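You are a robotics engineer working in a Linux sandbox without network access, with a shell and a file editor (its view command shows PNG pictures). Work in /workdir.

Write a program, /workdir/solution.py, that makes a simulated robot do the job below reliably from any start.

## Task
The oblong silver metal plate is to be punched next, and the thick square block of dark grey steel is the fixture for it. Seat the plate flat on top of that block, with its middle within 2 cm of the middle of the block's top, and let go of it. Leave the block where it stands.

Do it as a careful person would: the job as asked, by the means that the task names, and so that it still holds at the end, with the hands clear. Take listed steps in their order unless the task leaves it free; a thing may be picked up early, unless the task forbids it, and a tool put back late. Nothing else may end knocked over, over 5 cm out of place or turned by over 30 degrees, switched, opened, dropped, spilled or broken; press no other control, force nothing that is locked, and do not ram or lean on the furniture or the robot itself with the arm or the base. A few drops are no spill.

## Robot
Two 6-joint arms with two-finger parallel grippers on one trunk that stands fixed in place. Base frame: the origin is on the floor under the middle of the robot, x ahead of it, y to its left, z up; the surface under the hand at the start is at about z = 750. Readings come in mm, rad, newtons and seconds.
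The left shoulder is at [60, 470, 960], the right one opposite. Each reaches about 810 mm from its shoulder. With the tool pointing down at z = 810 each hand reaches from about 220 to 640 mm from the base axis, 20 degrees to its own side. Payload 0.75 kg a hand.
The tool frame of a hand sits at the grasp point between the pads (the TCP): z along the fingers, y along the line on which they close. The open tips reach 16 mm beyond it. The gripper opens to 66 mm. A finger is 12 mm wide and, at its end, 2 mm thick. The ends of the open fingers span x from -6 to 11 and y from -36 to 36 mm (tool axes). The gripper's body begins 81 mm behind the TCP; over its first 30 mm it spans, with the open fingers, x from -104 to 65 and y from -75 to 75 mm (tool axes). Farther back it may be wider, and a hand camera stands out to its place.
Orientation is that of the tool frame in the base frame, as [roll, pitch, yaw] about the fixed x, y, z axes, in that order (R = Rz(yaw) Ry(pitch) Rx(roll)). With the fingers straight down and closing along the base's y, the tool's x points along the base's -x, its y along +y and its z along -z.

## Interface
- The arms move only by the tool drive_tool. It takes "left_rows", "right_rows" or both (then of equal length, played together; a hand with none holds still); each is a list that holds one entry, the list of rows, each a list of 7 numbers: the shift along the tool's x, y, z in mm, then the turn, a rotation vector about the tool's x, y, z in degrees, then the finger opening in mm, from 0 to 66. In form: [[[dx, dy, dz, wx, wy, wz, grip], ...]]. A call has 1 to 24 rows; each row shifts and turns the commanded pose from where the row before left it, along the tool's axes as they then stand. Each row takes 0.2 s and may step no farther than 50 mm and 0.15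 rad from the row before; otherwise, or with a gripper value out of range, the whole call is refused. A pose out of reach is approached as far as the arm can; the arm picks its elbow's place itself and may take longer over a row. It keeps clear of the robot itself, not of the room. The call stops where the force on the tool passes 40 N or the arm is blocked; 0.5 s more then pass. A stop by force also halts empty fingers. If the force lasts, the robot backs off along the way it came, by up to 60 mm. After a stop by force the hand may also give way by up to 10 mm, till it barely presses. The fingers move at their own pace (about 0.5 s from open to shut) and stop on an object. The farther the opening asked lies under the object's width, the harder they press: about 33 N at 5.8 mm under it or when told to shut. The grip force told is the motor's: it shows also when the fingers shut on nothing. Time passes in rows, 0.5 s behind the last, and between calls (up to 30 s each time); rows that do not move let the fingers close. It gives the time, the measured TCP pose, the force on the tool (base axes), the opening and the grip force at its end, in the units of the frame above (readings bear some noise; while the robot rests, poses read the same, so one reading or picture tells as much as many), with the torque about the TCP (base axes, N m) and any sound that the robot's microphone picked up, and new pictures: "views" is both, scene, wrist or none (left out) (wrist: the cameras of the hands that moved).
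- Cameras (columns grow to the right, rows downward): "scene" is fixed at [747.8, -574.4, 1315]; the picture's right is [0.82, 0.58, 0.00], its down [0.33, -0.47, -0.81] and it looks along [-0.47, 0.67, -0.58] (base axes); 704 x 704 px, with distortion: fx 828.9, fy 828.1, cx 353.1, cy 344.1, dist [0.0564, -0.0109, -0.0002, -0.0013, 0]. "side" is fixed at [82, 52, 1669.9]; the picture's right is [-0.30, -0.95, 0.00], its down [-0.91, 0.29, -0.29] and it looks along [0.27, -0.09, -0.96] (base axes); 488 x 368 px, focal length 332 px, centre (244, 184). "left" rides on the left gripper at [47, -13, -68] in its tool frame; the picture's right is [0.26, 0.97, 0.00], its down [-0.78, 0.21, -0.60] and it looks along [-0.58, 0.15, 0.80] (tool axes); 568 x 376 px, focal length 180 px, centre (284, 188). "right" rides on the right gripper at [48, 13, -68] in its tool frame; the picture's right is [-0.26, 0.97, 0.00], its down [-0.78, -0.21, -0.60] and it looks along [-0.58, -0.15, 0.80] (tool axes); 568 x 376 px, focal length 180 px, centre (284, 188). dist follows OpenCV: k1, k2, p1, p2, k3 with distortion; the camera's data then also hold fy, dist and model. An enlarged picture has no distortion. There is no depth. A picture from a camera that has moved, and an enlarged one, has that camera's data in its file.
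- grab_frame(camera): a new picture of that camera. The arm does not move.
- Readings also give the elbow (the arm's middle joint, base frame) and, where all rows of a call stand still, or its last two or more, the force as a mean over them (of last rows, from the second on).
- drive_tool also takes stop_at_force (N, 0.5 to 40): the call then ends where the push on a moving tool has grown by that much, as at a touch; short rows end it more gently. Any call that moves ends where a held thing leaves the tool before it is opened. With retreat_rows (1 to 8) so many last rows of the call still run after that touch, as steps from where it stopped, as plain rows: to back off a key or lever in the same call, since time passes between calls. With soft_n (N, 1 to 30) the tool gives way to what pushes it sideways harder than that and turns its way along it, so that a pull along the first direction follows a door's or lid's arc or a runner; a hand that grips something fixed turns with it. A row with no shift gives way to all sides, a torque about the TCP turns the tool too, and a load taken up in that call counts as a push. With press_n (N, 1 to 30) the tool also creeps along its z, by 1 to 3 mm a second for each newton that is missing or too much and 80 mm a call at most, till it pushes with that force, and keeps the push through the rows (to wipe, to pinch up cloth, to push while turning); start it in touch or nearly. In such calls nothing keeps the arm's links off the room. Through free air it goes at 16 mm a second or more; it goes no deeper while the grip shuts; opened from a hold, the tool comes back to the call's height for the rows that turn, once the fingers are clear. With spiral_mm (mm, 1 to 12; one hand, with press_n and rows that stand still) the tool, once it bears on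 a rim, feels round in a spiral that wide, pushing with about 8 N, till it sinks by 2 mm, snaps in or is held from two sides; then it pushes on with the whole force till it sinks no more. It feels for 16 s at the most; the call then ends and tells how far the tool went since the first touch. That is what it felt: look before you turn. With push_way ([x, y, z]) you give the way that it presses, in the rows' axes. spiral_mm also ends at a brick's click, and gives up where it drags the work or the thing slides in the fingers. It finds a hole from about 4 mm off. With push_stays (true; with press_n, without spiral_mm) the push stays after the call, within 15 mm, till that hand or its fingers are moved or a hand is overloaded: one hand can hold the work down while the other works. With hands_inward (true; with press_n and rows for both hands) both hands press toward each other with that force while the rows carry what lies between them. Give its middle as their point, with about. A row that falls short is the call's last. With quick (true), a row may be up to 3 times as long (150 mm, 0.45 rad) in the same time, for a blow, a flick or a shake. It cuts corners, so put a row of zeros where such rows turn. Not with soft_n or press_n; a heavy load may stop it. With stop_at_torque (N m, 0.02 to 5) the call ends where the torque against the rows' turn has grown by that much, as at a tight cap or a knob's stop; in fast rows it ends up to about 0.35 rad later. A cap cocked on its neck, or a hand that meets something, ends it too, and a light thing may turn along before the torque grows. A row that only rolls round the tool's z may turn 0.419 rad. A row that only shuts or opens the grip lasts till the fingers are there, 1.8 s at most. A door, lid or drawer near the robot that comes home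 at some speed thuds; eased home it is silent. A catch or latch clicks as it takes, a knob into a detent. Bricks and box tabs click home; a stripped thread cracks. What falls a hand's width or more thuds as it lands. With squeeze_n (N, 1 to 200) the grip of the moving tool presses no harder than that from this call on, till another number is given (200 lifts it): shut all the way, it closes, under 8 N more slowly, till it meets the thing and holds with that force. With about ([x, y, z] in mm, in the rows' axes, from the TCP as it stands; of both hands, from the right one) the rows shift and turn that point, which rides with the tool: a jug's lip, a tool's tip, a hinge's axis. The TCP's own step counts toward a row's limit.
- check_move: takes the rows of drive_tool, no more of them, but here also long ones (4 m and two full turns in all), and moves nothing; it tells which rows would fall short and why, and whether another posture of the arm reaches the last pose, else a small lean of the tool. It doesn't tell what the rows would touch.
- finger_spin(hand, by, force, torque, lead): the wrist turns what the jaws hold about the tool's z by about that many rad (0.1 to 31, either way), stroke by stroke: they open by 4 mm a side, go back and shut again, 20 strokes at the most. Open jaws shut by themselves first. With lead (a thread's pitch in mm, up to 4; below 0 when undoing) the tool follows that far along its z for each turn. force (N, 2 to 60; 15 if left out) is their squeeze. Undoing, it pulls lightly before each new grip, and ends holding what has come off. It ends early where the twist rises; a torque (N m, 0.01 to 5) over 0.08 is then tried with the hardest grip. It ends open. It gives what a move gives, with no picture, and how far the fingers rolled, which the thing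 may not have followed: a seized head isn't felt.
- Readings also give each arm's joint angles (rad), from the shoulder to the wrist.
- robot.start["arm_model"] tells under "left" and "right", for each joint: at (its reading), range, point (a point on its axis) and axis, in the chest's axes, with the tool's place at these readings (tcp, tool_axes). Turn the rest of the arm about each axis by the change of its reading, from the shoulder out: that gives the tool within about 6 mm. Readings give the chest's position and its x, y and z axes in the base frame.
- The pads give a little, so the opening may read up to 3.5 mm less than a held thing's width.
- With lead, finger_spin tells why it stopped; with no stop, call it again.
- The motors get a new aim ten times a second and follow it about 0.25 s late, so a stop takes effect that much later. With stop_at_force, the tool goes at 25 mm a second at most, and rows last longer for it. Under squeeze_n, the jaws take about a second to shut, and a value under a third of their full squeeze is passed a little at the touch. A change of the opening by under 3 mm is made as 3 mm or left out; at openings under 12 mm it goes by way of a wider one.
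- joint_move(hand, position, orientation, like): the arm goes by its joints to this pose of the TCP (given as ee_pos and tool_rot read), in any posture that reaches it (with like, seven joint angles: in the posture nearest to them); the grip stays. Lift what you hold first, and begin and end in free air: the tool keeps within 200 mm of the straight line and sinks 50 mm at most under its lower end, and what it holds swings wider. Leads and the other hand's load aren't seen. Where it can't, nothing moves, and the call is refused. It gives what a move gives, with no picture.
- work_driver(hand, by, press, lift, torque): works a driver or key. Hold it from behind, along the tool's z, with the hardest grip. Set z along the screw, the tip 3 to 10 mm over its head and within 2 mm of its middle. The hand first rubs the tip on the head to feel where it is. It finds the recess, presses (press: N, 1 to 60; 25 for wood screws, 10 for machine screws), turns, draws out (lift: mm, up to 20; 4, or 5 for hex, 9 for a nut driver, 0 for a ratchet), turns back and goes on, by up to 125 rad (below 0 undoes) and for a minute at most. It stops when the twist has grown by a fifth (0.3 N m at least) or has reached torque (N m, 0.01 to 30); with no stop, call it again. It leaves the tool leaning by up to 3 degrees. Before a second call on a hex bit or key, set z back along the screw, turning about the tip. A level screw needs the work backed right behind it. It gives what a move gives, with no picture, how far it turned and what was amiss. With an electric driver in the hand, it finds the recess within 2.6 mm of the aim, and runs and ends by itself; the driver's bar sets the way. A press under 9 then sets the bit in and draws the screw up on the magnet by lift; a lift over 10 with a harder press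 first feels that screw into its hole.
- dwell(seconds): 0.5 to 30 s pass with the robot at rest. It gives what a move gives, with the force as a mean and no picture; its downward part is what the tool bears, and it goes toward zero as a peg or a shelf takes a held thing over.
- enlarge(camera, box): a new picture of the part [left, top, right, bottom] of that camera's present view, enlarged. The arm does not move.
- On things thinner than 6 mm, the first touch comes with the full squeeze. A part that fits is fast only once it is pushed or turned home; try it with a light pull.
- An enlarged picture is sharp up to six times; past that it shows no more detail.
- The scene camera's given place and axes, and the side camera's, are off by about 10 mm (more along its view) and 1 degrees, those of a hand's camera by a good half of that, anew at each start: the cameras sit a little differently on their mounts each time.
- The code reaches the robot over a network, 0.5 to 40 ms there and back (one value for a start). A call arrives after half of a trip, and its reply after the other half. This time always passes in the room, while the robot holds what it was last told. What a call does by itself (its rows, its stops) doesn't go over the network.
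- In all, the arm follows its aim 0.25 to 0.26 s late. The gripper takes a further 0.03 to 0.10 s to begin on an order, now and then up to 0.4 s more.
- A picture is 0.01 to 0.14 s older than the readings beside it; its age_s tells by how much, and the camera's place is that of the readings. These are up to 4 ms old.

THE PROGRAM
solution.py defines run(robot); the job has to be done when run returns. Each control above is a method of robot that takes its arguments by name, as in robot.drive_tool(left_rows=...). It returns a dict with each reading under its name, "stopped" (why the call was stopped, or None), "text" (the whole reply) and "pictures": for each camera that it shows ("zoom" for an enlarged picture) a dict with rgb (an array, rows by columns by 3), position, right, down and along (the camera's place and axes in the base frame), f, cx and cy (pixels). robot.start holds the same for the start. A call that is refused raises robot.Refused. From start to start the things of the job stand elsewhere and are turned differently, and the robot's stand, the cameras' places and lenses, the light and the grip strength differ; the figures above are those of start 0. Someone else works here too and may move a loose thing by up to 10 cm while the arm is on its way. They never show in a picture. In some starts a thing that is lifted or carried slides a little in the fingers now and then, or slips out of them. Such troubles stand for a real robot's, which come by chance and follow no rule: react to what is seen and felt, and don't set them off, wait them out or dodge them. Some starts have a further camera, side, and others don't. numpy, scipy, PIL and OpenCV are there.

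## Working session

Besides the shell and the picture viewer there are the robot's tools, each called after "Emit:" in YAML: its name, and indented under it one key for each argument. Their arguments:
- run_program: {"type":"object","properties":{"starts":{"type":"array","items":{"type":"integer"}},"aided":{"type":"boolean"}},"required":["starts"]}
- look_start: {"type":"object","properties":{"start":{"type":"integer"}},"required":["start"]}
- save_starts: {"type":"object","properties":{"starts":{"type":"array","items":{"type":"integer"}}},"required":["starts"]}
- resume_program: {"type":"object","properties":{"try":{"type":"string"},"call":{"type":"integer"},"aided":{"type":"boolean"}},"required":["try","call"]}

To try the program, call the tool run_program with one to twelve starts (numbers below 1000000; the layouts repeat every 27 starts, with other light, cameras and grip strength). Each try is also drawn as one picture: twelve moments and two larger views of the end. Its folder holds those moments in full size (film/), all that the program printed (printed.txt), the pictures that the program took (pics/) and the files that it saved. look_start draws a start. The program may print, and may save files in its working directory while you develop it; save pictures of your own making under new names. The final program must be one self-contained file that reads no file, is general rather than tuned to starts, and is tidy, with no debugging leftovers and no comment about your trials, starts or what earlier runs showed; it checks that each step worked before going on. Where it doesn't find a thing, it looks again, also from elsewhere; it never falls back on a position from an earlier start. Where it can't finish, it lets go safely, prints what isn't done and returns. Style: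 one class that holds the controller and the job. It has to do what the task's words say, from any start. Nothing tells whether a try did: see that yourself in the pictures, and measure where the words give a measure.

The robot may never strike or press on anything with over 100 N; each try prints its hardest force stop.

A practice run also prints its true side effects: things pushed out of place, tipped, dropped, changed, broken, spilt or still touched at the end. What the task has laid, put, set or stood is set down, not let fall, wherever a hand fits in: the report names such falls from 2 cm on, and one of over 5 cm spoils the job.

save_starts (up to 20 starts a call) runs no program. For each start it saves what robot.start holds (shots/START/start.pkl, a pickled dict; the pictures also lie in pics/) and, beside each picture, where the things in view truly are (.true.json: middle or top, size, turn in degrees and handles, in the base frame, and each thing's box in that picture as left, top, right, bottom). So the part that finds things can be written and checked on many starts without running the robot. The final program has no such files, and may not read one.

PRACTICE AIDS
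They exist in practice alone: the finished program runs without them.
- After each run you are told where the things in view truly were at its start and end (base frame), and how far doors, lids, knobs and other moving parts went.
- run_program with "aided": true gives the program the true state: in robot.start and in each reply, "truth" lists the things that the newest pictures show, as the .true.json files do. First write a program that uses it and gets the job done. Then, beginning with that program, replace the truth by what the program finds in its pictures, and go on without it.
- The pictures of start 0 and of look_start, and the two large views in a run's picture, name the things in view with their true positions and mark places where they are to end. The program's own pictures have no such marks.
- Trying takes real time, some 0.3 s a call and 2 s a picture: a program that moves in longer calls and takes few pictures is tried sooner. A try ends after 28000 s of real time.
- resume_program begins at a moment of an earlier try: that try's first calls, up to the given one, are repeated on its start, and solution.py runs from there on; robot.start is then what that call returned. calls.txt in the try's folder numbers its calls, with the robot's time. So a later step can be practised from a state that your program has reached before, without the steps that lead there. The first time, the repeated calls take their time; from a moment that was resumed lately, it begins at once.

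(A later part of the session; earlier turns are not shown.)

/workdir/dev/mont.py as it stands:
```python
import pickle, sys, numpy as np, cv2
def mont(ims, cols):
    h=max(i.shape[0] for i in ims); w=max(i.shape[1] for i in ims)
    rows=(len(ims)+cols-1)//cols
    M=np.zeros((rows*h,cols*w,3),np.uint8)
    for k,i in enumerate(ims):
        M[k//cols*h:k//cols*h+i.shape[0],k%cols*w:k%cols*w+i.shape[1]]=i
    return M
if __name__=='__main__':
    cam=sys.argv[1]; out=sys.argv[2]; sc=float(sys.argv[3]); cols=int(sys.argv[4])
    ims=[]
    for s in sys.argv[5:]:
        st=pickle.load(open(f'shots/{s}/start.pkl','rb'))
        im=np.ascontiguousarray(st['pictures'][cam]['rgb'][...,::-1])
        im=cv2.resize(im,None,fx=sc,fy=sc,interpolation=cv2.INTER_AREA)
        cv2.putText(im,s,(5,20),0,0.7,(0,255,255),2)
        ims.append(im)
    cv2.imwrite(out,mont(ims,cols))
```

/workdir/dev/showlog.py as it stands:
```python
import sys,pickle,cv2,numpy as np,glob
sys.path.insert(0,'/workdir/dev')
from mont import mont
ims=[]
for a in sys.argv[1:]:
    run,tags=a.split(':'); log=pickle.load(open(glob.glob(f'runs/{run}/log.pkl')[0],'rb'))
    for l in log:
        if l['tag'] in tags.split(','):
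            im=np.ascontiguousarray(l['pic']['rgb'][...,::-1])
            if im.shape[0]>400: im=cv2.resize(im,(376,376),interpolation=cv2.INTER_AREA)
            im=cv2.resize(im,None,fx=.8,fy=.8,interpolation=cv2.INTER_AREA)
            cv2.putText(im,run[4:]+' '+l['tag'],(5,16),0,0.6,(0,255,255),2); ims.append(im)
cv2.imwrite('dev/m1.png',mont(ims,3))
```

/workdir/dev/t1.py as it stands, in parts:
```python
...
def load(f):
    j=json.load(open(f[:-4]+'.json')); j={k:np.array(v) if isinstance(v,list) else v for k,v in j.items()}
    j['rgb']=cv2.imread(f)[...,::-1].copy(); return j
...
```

```bash
cd /workdir; ls runs/029_start43; cat runs/029_start43/printed.txt | head -60; grep -v '^ *creep' runs/029_start43/trace.txt | cut -c1-220 | head -150
```

```text
calls.txt
film
film.png
log.pkl
pics
printed.txt
sends.pkl
solution.py
trace.txt
Setback: the plate is not seen where it was.
Setback: the plate is not seen where it was.
Setback: the plate is not seen where it was.
Setback: the plate is not seen where it was.
Setback: the plate is not seen where it was.
Setback: the plate is not seen where it was.
Setback: the plate is not seen where it was.
Setback: the plate is not seen where it was.
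Setback: the plate is not seen where it was.
Setback: the plate is not seen where it was.
Setback: the plate is not seen where it was.
Setback: the plate is not seen where it was.
Not done: the plate is not seated flat in the block.
calls 195 time 124.3
[0 0s] == locate plate right
  see#2 scene plate P [ 576.  -169.2  755.5] [142.9   0.4   1. ] TRUE [583.0, -148.0, 753.0] 143.0 0 B [312.0, 35.0] 91.0
[2 0s] == locate block right
  see#4 scene block B [311.2  16.1 774.5] [ 1.2  0.4 -1. ] TRUE [583.0, -148.0, 753.0] 143.0 0 B [312.0, 35.0] 91.0
  move [ 395.  470. 1001.] lean 0 miss [ 0.4 -0.8 -3.5] [-0.9  0.5  0.2] push -9.0 F [17.2, -0.8, 3.1]
[5 10s] == inspect block right
  move [312.  -9. 883.] lean 15 miss [-0.4 -4.3 -5.7] [-0.9  0.  -0.1] push 6.4 F [-8.7, -15.2, 2.3]
  see#9 right block NONE at [456.6 120.5 770. ] TRUE [583.0, -148.0, 753.0] 143.0 0 B [312.0, 35.0] 91.0
  see#10 right block NONE at [300.7  23.6 770. ] TRUE [583.0, -148.0, 753.0] 143.0 0 B [312.0, 35.0] 91.0
  see#11 right block NONE at [172.  104.9 770. ] TRUE [583.0, -148.0, 753.0] 143.0 0 B [312.0, 35.0] 91.0
  see#12 right block NONE at [446.9  35.8 770. ] TRUE [583.0, -148.0, 753.0] 143.0 0 B [312.0, 35.0] 91.0
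  see#13 right block NONE at [482.4 134.8 770. ] TRUE [583.0, -148.0, 753.0] 143.0 0 B [312.0, 35.0] 91.0
  see#14 right block NONE at [170.8 139.  770. ] TRUE [583.0, -148.0, 753.0] 143.0 0 B [312.0, 35.0] 91.0
  see#15 right block B [307.8  32.2 755.3] [-2.3  3.2 -0.5] TRUE [583.0, -148.0, 753.0] 143.0 0 B [312.0, 35.0] 91.0
[15 16s] == inspect plate right
  move [ 555. -197.  866.] lean 20 miss [-0.8  5.   1.3] [ 0.7  0.7 -0.3] push 5.9 F [-17.1, -8.1, 2.4]
  see#18 right plate P [ 582.9 -144.1  743.2] [139.5  -3.7   1.2] TRUE [583.0, -148.0, 753.0] 143.0 0 B [312.0, 35.0] 91.0
  fingers [0.2 1.6 9.2] 0.53 singles [-2.4 -0.6 15. ] 0.43 [0.4 1.6 8.6] 0.71 [0.  1.6 9.8] 0.49
[18 22s] == pick right
  grip 56.0 56.2 0.0
  move [ 557. -188.  860.] lean 24 miss [ 1.4 -0.5  0.3] [-0.1 -0.2  0.6] push 5.6 F [4.0, 1.1, 6.3]
  see#21 right plate P [ 583.6 -142.9  744.1] [139.7  -4.    1.3] TRUE [583.0, -148.0, 753.0] 143.0 0 B [312.0, 35.0] 91.0
  move [ 571. -168.  810.] lean 24 miss [ 0.4 -1.5 -2.1] [ 0.1  0.3 -0.2] push 5.2 F [-16.6, -8.7, 4.1]
  see#23 right plate P [ 586.2 -144.4  745. ] [139.6  -3.8   1.3] TRUE [583.0, -148.0, 753.0] 143.0 0 B [312.0, 35.0] 91.0
  move [ 583. -154.  780.] lean 24 miss [0.2 1.4 0.4] [-0.1 -0.  -0. ] push 4.5 F [-18.5, -9.9, 4.4]
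  see#25 right plate P [ 586.8 -145.2  745.5] [139.5  -3.7   1.4] TRUE [583.0, -148.0, 753.0] 143.0 0 B [312.0, 35.0] 91.0
    free 4.5 steps -1.7/0.7/4.7 -1.6/-2.5/4.1 -1.8/-0.1/4.5 -1.7/-1.7/5.1 -1.5/-2.1/3.3 -1.9/-2.7/5.2 -0.3/-1.6/5.8 -0.0/-1.1/4.9
    free 4.5 steps -1.6/0.1/5.2 -1.5/-0.4/5.5 -1.4/-0.3/7.1 -0.9/0.0/8.8
  grip 0 39.2 33.6
  see#40 right plate P [ 594.9 -139.7  780.8] [139.3  -3.2  -1.6] tip [-4.3  0.2 -2.2] TRUE [590.0, -143.0, 788.0] 143.0 3 B [312.0, 35.0] 91.0
[40 40s] == carry right
  move [311.  15. 808.] lean 19 miss [ -1.5  -5.4 -13. ] [-1.6 -0.5  0.6] push -1.5 F [-4.7, -8.1, -2.0]
  see#42 right block B [312.1  33.3 758.9] [87.   0.   2.5] tip [-4.3  0.2 -2.2] TRUE [306.0, 18.0, 779.0] -178.0 7 B [312.0, 35.0] 91.0
[42 44s] == lower right
  move [314.  20. 799.] lean 19 miss [0.6 2.1 5. ] [ 0.4  0.1 -0.3] push 2.4 F [-6.7, -11.6, 1.5]
  see#44 right block B [311.   33.7 759.8] [87.7  0.2  3.7] tip [-4.3  0.2 -2.2] TRUE [311.0, 31.0, 789.0] -180.0 4 B [312.0, 35.0] 91.0
    free 4.5 steps -2.0/0.8/2.9 -1.9/0.7/4.6 -1.4/-2.0/3.8 -1.8/-2.5/3.9 -1.9/-0.9/3.8 -1.9/-1.3/4.4 -1.8/-0.8/5.5 -1.3/-1.3/4.9 -1.5/-3.4/3.7 0.0/0.0/3.4 0.0/0.1/4.5
  see#56 right block B [311.2  34.  759.9] [87.8  0.2  3.8] tip [-4.3  0.2 -2.2] TRUE [310.0, 32.0, 778.0] -178.0 5 B [312.0, 35.0] 91.0
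    free 4.5 steps
  see#57 right block B [311.3  33.9 759.9] [87.8  0.2  3.8] tip [-4.3  0.2 -2.2] TRUE [310.0, 32.0, 778.0] -178.0 5 B [312.0, 35.0] 91.0
    free 4.5 steps -1.7/0.0/3.6 -1.9/-3.3/4.0 -1.9/-1.2/6.4 -1.2/-0.2/5.8 -1.2/0.0/7.6 -0.7/-0.1/7.3 -0.8/0.0/5.8 -1.2/-0.1/7.3 -0.7/-0.5/6.3 -1.0/-0.2/5.1 -1.4/-0.1/7.5 -0.7/0.0/9.3
  see#70 right block B [311.8  33.9 760.1] [87.8  0.2  4. ] tip [-4.3  0.2 -2.2] TRUE [309.0, 33.0, 773.0] -178.0 2 B [312.0, 35.0] 91.0
  grip 47.0 47.2 0.1
[72 66s] == work_home right
  move [318.  23. 829.] lean 15 miss [ 0.6 -2.7 -3.8] [-0.2 -0.1 -0.2] push -0.2 F [-8.3, -12.2, -1.9]
  see#75 right block B [308.   33.  758.5] [88.1  0.9  4.5] TRUE [309.0, 34.0, 772.0] -179.0 5 B [311.0, 35.0] 91.0
Setback: the plate is not seen where it was.
[75 69s] == inspect plate right
  move [312.   6. 892.] lean 15 miss [0.1 2.8 0. ] [0.2 0.  0.3] push -7.7 F [12.1, 19.3, -1.9]
  see#78 right plate NONE at [447.2  67.3 755. ] TRUE [309.0, 34.0, 772.0] -179.0 5 B [311.0, 35.0] 91.0
  see#79 right plate NONE at [448.  138.5 755. ] TRUE [309.0, 34.0, 772.0] -179.0 5 B [311.0, 35.0] 91.0
  see#80 right plate NONE at [443.8   4.8 755. ] TRUE [309.0, 34.0, 772.0] -179.0 5 B [311.0, 35.0] 91.0
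  see#81 right plate NONE at [469.   36.5 755. ] TRUE [309.0, 34.0, 772.0] -179.0 5 B [311.0, 35.0] 91.0
  see#82 right plate NONE at [440.  -26.6 755. ] TRUE [309.0, 34.0, 772.0] -179.0 5 B [311.0, 35.0] 91.0
  see#83 right plate NONE at [225.1 134.3 755. ] TRUE [309.0, 34.0, 772.0] -179.0 5 B [311.0, 35.0] 91.0
  see#84 right plate NONE at [311.2  33.4 770. ] TRUE [309.0, 34.0, 772.0] -179.0 5 B [311.0, 35.0] 91.0
Setback: the plate is not seen where it was.
[84 72s] == locate plate right
  see#86 scene plate P [300.1  15.1 773.2] [-178.9   -4.1    4.6] TRUE [309.0, 34.0, 772.0] -179.0 5 B [311.0, 35.0] 91.0
[86 72s] == inspect plate right
  move [302. -12. 892.] lean 15 miss [1.1 0.9 2. ] [ 0.   0.2 -0.2] push -8.0 F [10.5, 19.2, -2.1]
  see#89 right plate NONE at [445.6  63.4 755. ] TRUE [309.0, 34.0, 772.0] -179.0 5 B [311.0, 35.0] 91.0
  see#90 right plate NONE at [443.9   2.1 755. ] TRUE [309.0, 34.0, 772.0] -179.0 5 B [311.0, 35.0] 91.0
  see#91 right plate NONE at [433.2 124.7 755. ] TRUE [309.0, 34.0, 772.0] -179.0 5 B [311.0, 35.0] 91.0
  see#92 right plate NONE at [438.8 -33.2 755. ] TRUE [309.0, 34.0, 772.0] -179.0 5 B [311.0, 35.0] 91.0
  see#93 right plate NONE at [210.1 111.1 755. ] TRUE [309.0, 34.0, 772.0] -179.0 5 B [311.0, 35.0] 91.0
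  see#94 right plate NONE at [456.9  40.6 755. ] TRUE [309.0, 34.0, 772.0] -179.0 5 B [311.0, 35.0] 91.0
  see#95 right plate NONE at [300.1  15.1 770. ] TRUE [309.0, 34.0, 772.0] -179.0 5 B [311.0, 35.0] 91.0
Setback: the plate is not seen where it was.
[95 77s] == locate plate right
  see#97 scene plate P [300.1  15.1 773.2] [-178.9   -4.1    4.6] TRUE [309.0, 34.0, 772.0] -179.0 5 B [311.0, 35.0] 91.0
[97 77s] == inspect plate right
  move [302. -12. 892.] lean 15 miss [-0.3 -0.9  0. ] [-0.1 -0.3  0.3] push -7.4 F [11.9, 18.1, -1.7]
  see#100 right plate NONE at [445.9  63.  755. ] TRUE [309.0, 34.0, 772.0] -179.0 5 B [311.0, 35.0] 91.0
  see#101 right plate NONE at [443.3   1.3 755. ] TRUE [309.0, 34.0, 772.0] -179.0 5 B [311.0, 35.0] 91.0
  see#102 right plate NONE at [433.  126.8 755. ] TRUE [309.0, 34.0, 772.0] -179.0 5 B [311.0, 35.0] 91.0
  see#103 right plate NONE at [437.7 -30.7 755. ] TRUE [309.0, 34.0, 772.0] -179.0 5 B [311.0, 35.0] 91.0
  see#104 right plate NONE at [464.5  31.3 755. ] TRUE [309.0, 34.0, 772.0] -179.0 5 B [311.0, 35.0] 91.0
  see#105 right plate NONE at [170.6 146.4 755. ] TRUE [309.0, 34.0, 772.0] -179.0 5 B [311.0, 35.0] 91.0
  see#106 right plate NONE at [300.1  15.1 770. ] TRUE [309.0, 34.0, 772.0] -179.0 5 B [311.0, 35.0] 91.0
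Setback: the plate is not seen where it was.
[106 82s] == locate plate right
  see#108 scene plate P [300.1  15.1 773.2] [-178.9   -4.1    4.6] TRUE [309.0, 34.0, 772.0] -179.0 5 B [311.0, 35.0] 91.0
[108 82s] == inspect plate right
  move [302. -12. 892.] lean 15 miss [-1.5 -0.7  0.7] [ 0.1  0.  -0. ] push 1.7 F [-3.3, -5.8, -0.1]
  see#111 right plate NONE at [446.5  63.9 755. ] TRUE [309.0, 34.0, 772.0] -179.0 5 B [311.0, 35.0] 91.0
  see#112 right plate NONE at [443.3   1.3 755. ] TRUE [309.0, 34.0, 772.0] -179.0 5 B [311.0, 35.0] 91.0
  see#113 right plate NONE at [433.2 124.7 755. ] TRUE [309.0, 34.0, 772.0] -179.0 5 B [311.0, 35.0] 91.0
  see#114 right plate NONE at [438.1 -29.9 755. ] TRUE [309.0, 34.0, 772.0] -179.0 5 B [311.0, 35.0] 91.0
  see#115 right plate NONE at [417.3 114.8 755. ] TRUE [309.0, 34.0, 772.0] -179.0 5 B [311.0, 35.0] 91.0
  see#116 right plate NONE at [437.  -69.3 755. ] TRUE [309.0, 34.0, 772.0] -179.0 5 B [311.0, 35.0] 91.0
  see#117 right plate NONE at [300.1  15.1 770. ] TRUE [309.0, 34.0, 772.0] -179.0 5 B [311.0, 35.0] 91.0
Setback: the plate is not seen where it was.
[117 86s] == locate plate right
  see#119 scene plate P [300.1  15.1 773.2] [-178.9   -4.1    4.6] TRUE [309.0, 34.0, 772.0] -179.0 5 B [311.0, 35.0] 91.0
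[119 86s] == inspect plate right
  move [302. -12. 892.] lean 15 miss [ 0.9 -0.8  0.7] [ 0.1 -0.1 -0.1] push 1.5 F [-5.4, -7.1, -0.9]
  see#122 right plate NONE at [446.5  63.9 755. ] TRUE [309.0, 34.0, 772.0] -179.0 5 B [311.0, 35.0] 91.0
  see#123 right plate NONE at [443.3   1.3 755. ] TRUE [309.0, 34.0, 772.0] -179.0 5 B [311.0, 35.0] 91.0
  see#124 right plate NONE at [438.1 -29.9 755. ] TRUE [309.0, 34.0, 772.0] -179.0 5 B [311.0, 35.0] 91.0
  see#125 right plate NONE at [434.4 123.7 755. ] TRUE [309.0, 34.0, 772.0] -179.0 5 B [311.0, 35.0] 91.0
  see#126 right plate NONE at [420.3 114.5 755. ] TRUE [309.0, 34.0, 772.0] -179.0 5 B [311.0, 35.0] 91.0
  see#127 right plate NONE at [451.6 -65.9 755. ] TRUE [309.0, 34.0, 772.0] -179.0 5 B [311.0, 35.0] 91.0
  see#128 right plate NONE at [300.1  15.1 770. ] TRUE [309.0, 34.0, 772.0] -179.0 5 B [311.0, 35.0] 91.0
Setback: the plate is not seen where it was.
[128 91s] == locate plate right
  see#130 scene plate P [300.2  15.1 773.2] [-178.9   -4.1    4.6] TRUE [309.0, 34.0, 772.0] -179.0 5 B [311.0, 35.0] 91.0
[130 91s] == inspect plate right
  move [302. -12. 892.] lean 15 miss [-0.2  0.1  1.9] [ 0.1 -0.2  0.2] push 3.2 F [-8.5, -14.6, -1.3]
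  see#133 right plate NONE at [446.5  63.9 755. ] TRUE [309.0, 34.0, 772.0] -179.0 5 B [311.0, 35.0] 91.0
  see#134 right plate NONE at [429.  124.3 755. ] TRUE [309.0, 34.0, 772.0] -179.0 5 B [311.0, 35.0] 91.0
  see#135 right plate NONE at [443.4   1.3 755. ] TRUE [309.0, 34.0, 772.0] -179.0 5 B [311.0, 35.0] 91.0
  see#136 right plate NONE at [438.9 -33.2 755. ] TRUE [309.0, 34.0, 772.0] -179.0 5 B [311.0, 35.0] 91.0
  see#137 right plate NONE at [469.1  32.6 755. ] TRUE [309.0, 34.0, 772.0] -179.0 5 B [311.0, 35.0] 91.0
  see#138 right plate NONE at [208.7 109.6 755. ] TRUE [309.0, 34.0, 772.0] -179.0 5 B [311.0, 35.0] 91.0
  see#139 right plate NONE at [300.2  15.1 770. ] TRUE [309.0, 34.0, 772.0] -179.0 5 B [311.0, 35.0] 91.0
Setback: the plate is not seen where it was.
[139 96s] == locate plate right
  see#141 scene plate P [300.2  15.1 773.2] [-178.9   -4.1    4.6] TRUE [309.0, 34.0, 772.0] -179.0 5 B [311.0, 35.0] 91.0
[141 96s] == inspect plate right
  move [302. -12. 892.] lean 15 miss [-1.   1.3  2.4] [ 0.4  0.2 -0. ] push 4.7 F [-6.6, -11.0, 1.2]
  see#144 right plate NONE at [446.6  63.9 755. ] TRUE [309.0, 34.0, 772.0] -179.0 5 B [311.0, 35.0] 91.0
  see#145 right plate NONE at [443.4   1.3 755. ] TRUE [309.0, 34.0, 772.0] -179.0 5 B [311.0, 35.0] 91.0
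  see#146 right plate NONE at [424.5 128.2 755. ] TRUE [309.0, 34.0, 772.0] -179.0 5 B [311.0, 35.0] 91.0
  see#147 right plate NONE at [438.2 -29.9 755. ] TRUE [309.0, 34.0, 772.0] -179.0 5 B [311.0, 35.0] 91.0
  see#148 right plate NONE at [467.8  32.1 755. ] TRUE [309.0, 34.0, 772.0] -179.0 5 B [311.0, 35.0] 91.0
  see#149 right plate NONE at [435.8 -71.3 755. ] TRUE [309.0, 34.0, 772.0] -179.0 5 B [311.0, 35.0] 91.0
  see#150 right plate NONE at [300.2  15.1 770. ] TRUE [309.0, 34.0, 772.0] -179.0 5 B [311.0, 35.0] 91.0
Setback: the plate is not seen where it was.
[150 100s] == locate plate right
  see#152 scene plate P [300.2  15.1 773.2] [-178.9   -4.1    4.6] TRUE [309.0, 34.0, 772.0] -179.0 5 B [311.0, 35.0] 91.0
[152 100s] == inspect plate right
  move [302. -12. 892.] lean 15 miss [ 2.3 -0.  -0.5] [ 0.1 -0.1 -0.4] push 5.0 F [1.1, 0.7, 5.3]
  see#155 right plate NONE at [446.5  63.9 755. ] TRUE [309.0, 34.0, 772.0] -179.0 5 B [311.0, 35.0] 91.0
  see#156 right plate NONE at [444.    2.1 755. ] TRUE [309.0, 34.0, 772.0] -179.0 5 B [311.0, 35.0] 91.0
  see#157 right plate NONE at [435.6 122.8 755. ] TRUE [309.0, 34.0, 772.0] -179.0 5 B [311.0, 35.0] 91.0
  see#158 right plate NONE at [438.2 -29.9 755. ] TRUE [309.0, 34.0, 772.0] -179.0 5 B [311.0, 35.0] 91.0
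  see#159 right plate NONE at [421.8 114.4 755. ] TRUE [309.0, 34.0, 772.0] -179.0 5 B [311.0, 35.0] 91.0
  see#160 right plate NONE at [213.2 108.1 755. ] TRUE [309.0, 34.0, 772.0] -179.0 5 B [311.0, 35.0] 91.0
  see#161 right plate NONE at [300.2  15.1 770. ] TRUE [309.0, 34.0, 772.0] -179.0 5 B [311.0, 35.0] 91.0
Setback: the plate is not seen where it was.
[161 105s] == locate plate right
  see#163 scene plate P [300.1  15.1 773.2] [-178.9   -4.1    4.6] TRUE [309.0, 34.0, 772.0] -179.0 5 B [311.0, 35.0] 91.0
[163 105s] == inspect plate right
  move [302. -12. 892.] lean 15 miss [ 0.1 -0.2 -1.9] [-0.4 -0.2  0.5] push -6.5 F [6.4, 9.4, -3.5]
  see#166 right plate NONE at [447.1  64.  755. ] TRUE [309.0, 34.0, 772.0] -179.0 5 B [311.0, 35.0] 91.0
  see#167 right plate NONE at [430.1 123.3 755. ] TRUE [309.0, 34.0, 772.0] -179.0 5 B [311.0, 35.0] 91.0
  see#168 right plate NONE at [443.3   1.3 755. ] TRUE [309.0, 34.0, 772.0] -179.0 5 B [311.0, 35.0] 91.0
  see#169 right plate NONE at [438.1 -31.4 755. ] TRUE [309.0, 34.0, 772.0] -179.0 5 B [311.0, 35.0] 91.0
  see#170 right plate NONE at [463.9  62.5 755. ] TRUE [309.0, 34.0, 772.0] -179.0 5 B [311.0, 35.0] 91.0
```

```bash
cd /workdir; python3 dev/showlog.py 029_start43:8,15,18,25,42,70,75,77,84,86,88,95
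```

```text
(no output)
```

View /workdir/dev/m1.png

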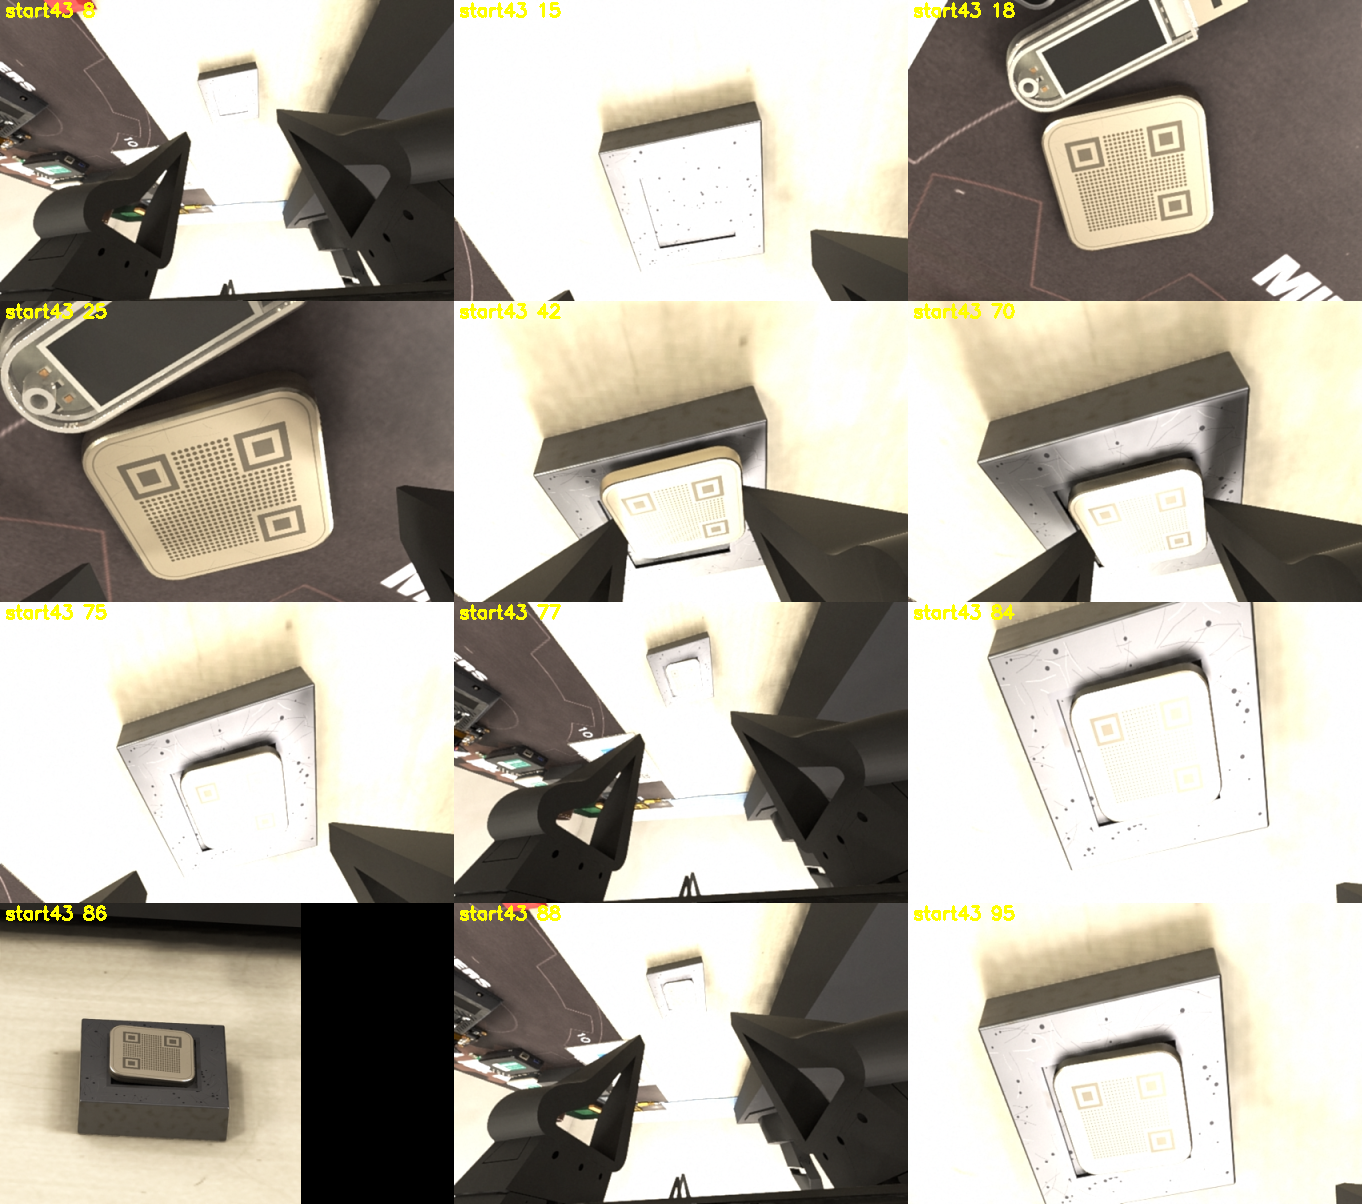

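```bash
cd /workdir; cat > dev/t30.py <<'E'
import pickle,time,sys
exec(open('dev/sol.py').read())
sys.path.insert(0,'dev'); from mont import mont
np.set_printoptions(precision=1,suppress=True,linewidth=200)
L={e['tag']:e for e in pickle.load(open('runs/029_start43/log.pkl','rb'))}
ims=[]
for tag in ('75','84','95'):
    e=L[tag]; rgb=e['pic']['rgb']
    for c in range(3):
        ims.append(cv2.cvtColor(np.clip((rgb[...,c].astype(float)-225)*8.5,0,255).astype(np.uint8),cv2.COLOR_GRAY2BGR))
cv2.imwrite('dev/m1.png',mont(ims,3))
E
python3 dev/t30.py; grep -v '^ *free' runs/029_start50/trace.txt | cut -c1-200 | awk '/work_home/{f=1} f' | head -90
```

```text
[74 76s] == work_home right
  move [314.  -5. 828.] lean 15 miss [-0.4 -0.7 -5.5] [-0.3  0.3  0.2] push -7.0 F [9.7, 17.3, -4.7]
  see#77 right block B [310.2 -17.7 780.6] [81.3 -1.7  3.4] rel [0.6 1.1 2.7] [ 0.1 -0.2  3.2] TRUE [315.0, -6.0, 771.0] 84.0 4 B [316.0, -6.0] -6.0
  grip 0 0.0 20.0
  move [291.   0. 806.] lean 17 miss [ 0.6 -0.5  0.3] [-0.2 -0.1 -0.1] push 1.3 F [4.7, 6.0, 1.9]
  creep 14 True left [ 0.3  0.6 -6.4] [-0.1  0.   0.1] F [-4.4, -8.3, 8.5]
  creep 6 True left [-0.5 -0.6 -5.2] [ 0.   0.4 -0. ] F [-3.6, -1.4, 8.9]
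  move [318. -15. 836.] lean 17 miss [-1.4 -0.9 -0.7] [-0.2  0.3  0.3] push -9.2 F [-1.4, 0.5, -9.2]
  see#103 right block B [310.5 -17.3 781. ] [81.2 -1.8  3.5] rel [0.8 1.1 2.3] [-0.  -0.4  3. ] TRUE [315.0, -6.0, 771.0] 84.0 4 B [316.0, -6.0] -6.0
  grip 0 0.0 21.7
  move [291.   1. 806.] lean 17 miss [2.1 1.7 8.5] [ 0.7 -0.7 -0. ] push 5.4 F [2.1, 2.5, 5.7]
  creep 19 True left [-0.8  0.4 -6.1] [-0.   0.2  0. ] F [5.9, 13.0, 11.4]
  creep 9 True left [ 0.3 -0.5 -5.2] [-0.1  0.2 -0.1] F [-12.5, -8.8, 15.7]
  move [318. -14. 836.] lean 17 miss [-1.7 -0.8 -8.4] [-0.6  0.5  0.1] push -9.8 F [2.0, 4.6, -9.2]
  see#137 right block B [310.8 -17.4 781. ] [81.3 -1.8  3.5] rel [0.8 1.1 2.5] [ 0.  -0.1  3. ] TRUE [315.0, -6.0, 771.0] 84.0 4 B [316.0, -6.0] -6.0
  grip 0 0.0 20.8
  move [291.   1. 806.] lean 17 miss [1.7 1.5 7.3] [ 0.5 -0.5 -0.3] push 5.7 F [2.7, 2.3, 6.0]
  creep 14 True left [-0.7  0.6 -6. ] [-0.2  0.2  0.2] F [-5.5, -11.6, 11.2]
  creep 8 True left [-0.9 -0.1 -5. ] [-0.1  0.4  0.1] F [-11.4, -11.0, 11.2]
  move [318. -14. 836.] lean 17 miss [-1.5 -0.2 -7.6] [-0.4  0.8  0.2] push -9.0 F [-0.9, 0.0, -9.1]
  see#165 right block B [311.1 -17.2 781.2] [81.2 -1.8  3.5] rel [ 0.5 -0.   2.5] [-0.  -0.2  2.9] TRUE [316.0, -6.0, 771.0] 84.0 3 B [316.0, -6.0] -6.0
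  grip 0 0.0 21.5
  move [293.   0. 806.] lean 17 miss [ 2.1 -0.1  5.8] [ 0.2 -0.8 -0. ] push 4.3 F [2.7, 3.1, 4.7]
  creep 20 True left [-0.5  0.5 -6.1] [ 0.1 -0.   0.2] F [2.7, 0.6, 13.0]
  creep 14 True left [-0.7 -0.5 -5. ] [-0.3  0.3 -0.2] F [-7.7, 0.8, 17.4]
  move [319. -14. 836.] lean 17 miss [-0.4 -2.9 -6.5] [-0.3  0.3  0.3] push -9.4 F [1.1, 1.7, -9.1]
  see#205 right block B [311.2 -17.2 781.1] [81.  -1.8  3.3] rel [ 0.5 -0.1  2.5] [ 0.1 -0.1  3.1] TRUE [316.0, -6.0, 771.0] 84.0 3 B [316.0, -6.0] -6.0
  grip 0 0.0 20.9
  move [293.   0. 806.] lean 17 miss [0.9 3.2 8. ] [ 0.5 -0.4 -0.2] push 5.5 F [2.2, 1.8, 5.7]
  creep 22 True left [-1.4  1.  -6.2] [-0.4  0.2 -0.1] F [7.8, 11.3, 16.2]
  creep 14 True left [-0.5 -0.5 -4.9] [-0.1  0.1  0. ] F [-12.4, -3.7, 20.2]
  move [319. -14. 836.] lean 17 miss [-1.9 -0.7 -7.9] [-0.5  0.4  0.3] push -10.3 F [0.1, 2.1, -10.1]
  see#247 right block B [311.5 -17.3 780.8] [81.  -1.8  3.4] rel [ 0.5 -0.1  2.5] [ 0.  -0.2  3. ] TRUE [316.0, -6.0, 771.0] 84.0 3 B [316.0, -6.0] -6.0
Setback: the plate does not lie flat in the pocket.
[247 221s] == inspect plate right
  move [314. -29. 878.] lean 15 miss [-0.2  0.4  1. ] [-0.1  0.2 -0.3] push -10.2 F [9.4, 12.8, -6.3]
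  see#250 right plate P [307.2 -15.4 782.4] [81.5 -1.8  6.7] TRUE [316.0, -6.0, 771.0] 84.0 3 B [316.0, -6.0] -6.0
[250 223s] == inspect block right
  move [313. -29. 878.] lean 15 miss [0.1 0.3 0.5] [-0.1 -0.   0.1] push -8.0 F [8.8, 12.6, -4.3]
  see#253 right block B [307.1 -15.8 779.9] [81.3 -1.6  3.4] rel [ 0.5 -0.2  2.2] [ 0.1 -0.2  3.3] TRUE [316.0, -6.0, 771.0] 84.0 3 B [316.0, -6.0] -6.0
  fingers [12.2  3.6 -8.8] 0.71 singles [12.2  3.6 -9. ] 0.77 [12.2  3.6 -8.6] 0.55 [12.2  3.6 -8.8] 0.76 [12.2  3.6 -8.8] 0.76
[253 225s] == work_home right
  move [315. -13. 835.] lean 17 miss [1.4 1.4 5.5] [ 0.7 -0.4  0.1] push 6.2 F [-8.4, -11.9, 4.0]
  see#255 right block B [310.3 -17.1 780.5] [81.1 -1.6  3.5] rel [ 0.5 -0.1  2.2] [ 0.  -0.4  2.9] TRUE [316.0, -6.0, 771.0] 84.0 3 B [316.0, -6.0] -6.0
  grip 0 0.0 21.4
  move [292.   0. 805.] lean 17 miss [ 2.6 -0.5  0.5] [ 0.2 -0.2 -0.1] push 5.1 F [2.6, 2.3, 5.4]
  creep 10 True left [-1.1 -0.4 -7.1] [-0.3  0.   0.3] F [1.3, 1.8, 9.6]
  creep 5 True left [-0.6 -0.5 -5.1] [-0.1  0.2 -0. ] F [-10.3, -12.6, 10.1]
  move [318. -14. 835.] lean 17 miss [-2.8 -1.3 -7.9] [-1.   0.5  0.1] push -9.3 F [-0.1, 1.3, -9.2]
  see#276 right block B [311.5 -17.4 781.2] [81.  -1.8  3.5] rel [ 0.5 -0.1  2.4] [ 0.  -0.2  3. ] TRUE [316.0, -6.0, 771.0] 84.0 3 B [316.0, -6.0] -6.0
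  grip 0 0.0 21.2
  move [293.   0. 806.] lean 17 miss [1.7 2.2 7.6] [ 0.5 -0.4 -0. ] push 5.2 F [1.3, 2.2, 5.4]
  creep 14 True left [-1.1 -0.5 -6.2] [-0.4  0.2 -0.3] F [-1.6, -0.4, 11.5]
  creep 7 True left [-0.4 -0.4 -4.9] [-0.1  0.3  0. ] F [-4.0, -1.0, 11.1]
  move [319. -15. 836.] lean 17 miss [-1.1 -1.3 -6. ] [-0.3  0.4 -0.3] push -10.0 F [0.9, 2.9, -9.6]
  see#303 right block B [311.1 -17.  781.4] [81.  -1.8  3.4] rel [ 0.5 -0.1  2.4] [ 0.  -0.2  3. ] TRUE [316.0, -6.0, 771.0] 84.0 3 B [316.0, -6.0] -6.0
  grip 0 0.0 20.9
  move [293.   1. 806.] lean 17 miss [1.4 1.8 6.3] [ 0.4 -0.2  0.2] push 5.2 F [2.1, 1.4, 5.4]
  creep 12 True left [-0.5 -0.2 -6. ] [-0.2  0.1  0. ] F [-7.3, -12.0, 10.5]
  creep 14 True left [-0.9  0.7 -5. ] [-0.2  0.1 -0. ] F [2.6, 10.6, 12.6]
  move [319. -14. 836.] lean 17 miss [-2.3 -0.9 -7.6] [-0.5  0.3  0.1] push -9.2 F [0.4, 1.1, -9.1]
  see#335 right block B [311.4 -17.3 780.8] [80.9 -1.7  3.4] rel [ 0.5 -0.1  2.5] [ 0.  -0.3  3. ] TRUE [316.0, -6.0, 771.0] 84.0 3 B [317.0, -6.0] -6.0
  grip 0 0.0 21.1
  move [293.   0. 805.] lean 17 miss [2.5 0.9 7.8] [ 0.3 -0.2 -0.2] push 5.7 F [1.1, -0.3, 5.7]
  creep 23 True left [-1.4  0.7 -6.4] [-0.1  0.   0.5] F [-1.5, -0.6, 14.4]
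  creep 10 True left [-0.3  0.2 -5.1] [0.  0.3 0. ] F [-15.1, -12.7, 19.3]
  move [319. -14. 836.] lean 17 miss [-1.8 -2.3 -6.8] [-0.3 -0.   0.4] push -9.2 F [0.2, 0.1, -9.2]
  see#374 right block B [311.1 -17.8 781. ] [81.  -1.6  3.5] rel [ 0.5 -0.1  2.4] [-0.  -0.3  2.9] TRUE [317.0, -6.0, 771.0] 84.0 3 B [317.0, -6.0] -6.0
  grip 0 0.0 21.0
  move [293.  -0. 806.] lean 17 miss [2.  2.1 6. ] [ 0.5 -0.1 -0.1] push 5.4 F [0.5, -2.7, 5.2]
  creep 15 True left [-0.9 -0.3 -6.3] [-0.2  0.1  0. ] F [-0.4, 1.1, 16.1]
  creep 13 True left [-0.7  0.9 -5.1] [-0.2  0.2 -0.1] F [-4.3, 2.7, 16.8]
  move [319. -15. 836.] lean 17 miss [-1.4 -1.1 -7.4] [-0.6  0.4 -0.3] push -9.6 F [0.3, 0.3, -9.5]
  see#408 right block B [311.2 -17.2 780.9] [80.9 -1.8  3.4] rel [ 0.6 -0.1  2.4] [ 0.  -0.3  3. ] TRUE [317.0, -6.0, 771.0] 84.0 3 B [317.0, -6.0] -6.0
Setback: the plate does not lie flat in the pocket.
[408 356s] == inspect plate right
  move [313. -28. 878.] lean 15 miss [-0.5  0.2  1.6] [ 0.4 -0.  -0. ] push -9.9 F [9.3, 15.4, -5.5]
  see#411 right plate P [307.9 -15.7 782.4] [81.3 -1.8  6.7] TRUE [317.0, -6.0, 771.0] 84.0 3 B [317.0, -6.0] -6.0
[411 358s] == inspect block right
  move [313. -29. 878.] lean 15 miss [0.  1.  3.6] [ 0.2 -0.1 -0. ] push 2.8 F [-7.3, -11.3, -0.6]
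  see#414 right block B [307.2 -15.6 779.9] [81.2 -1.6  3.4] rel [ 0.5 -0.2  2.1] [ 0.1 -0.2  3.3] TRUE [317.0, -6.0, 771.0] 84.0 3 B [317.0, -6.0] -6.0
  fingers [12.2  3.6 -8.8] 0.76 singles [12.2  3.6 -8.8] 0.76 [12.2  3.6 -8.8] 0.76 [12.2  3.6 -9. ] 0.76 [12.2  3.6 -8.8] 0.76
[414 360s] == work_home right
  move [315. -13. 835.] lean 17 miss [0.6 0.6 2.5] [ 0.4 -0.3  0.2] push 5.4 F [-7.3, -11.2, 3.5]
  see#416 right block B [310.6 -17.1 780.6] [81.  -1.6  3.6] rel [ 0.5 -0.1  2.3] [ 0.  -0.4  2.9] TRUE [317.0, -6.0, 771.0] 84.0 3 B [317.0, -6.0] -6.0
  grip 0 0.0 18.1
  move [293.   1. 805.] lean 17 miss [ 0.4  0.  -0.9] [-0.2  0.2 -0. ] push 4.8 F [0.0, -1.0, 4.7]
  creep 10 True left [-0.6 -0.3 -6.8] [-0.1  0.  -0.2] F [-1.7, -3.1, 8.8]
  creep 7 True left [-0.7  0.  -5.3] [-0.3  0.3  0.1] F [-3.6, -2.0, 9.3]
  move [318. -14. 836.] lean 17 miss [-0.6 -1.8 -5.9] [-0.7  0.1  0.1] push -8.5 F [-0.9, 0.5, -8.5]
```

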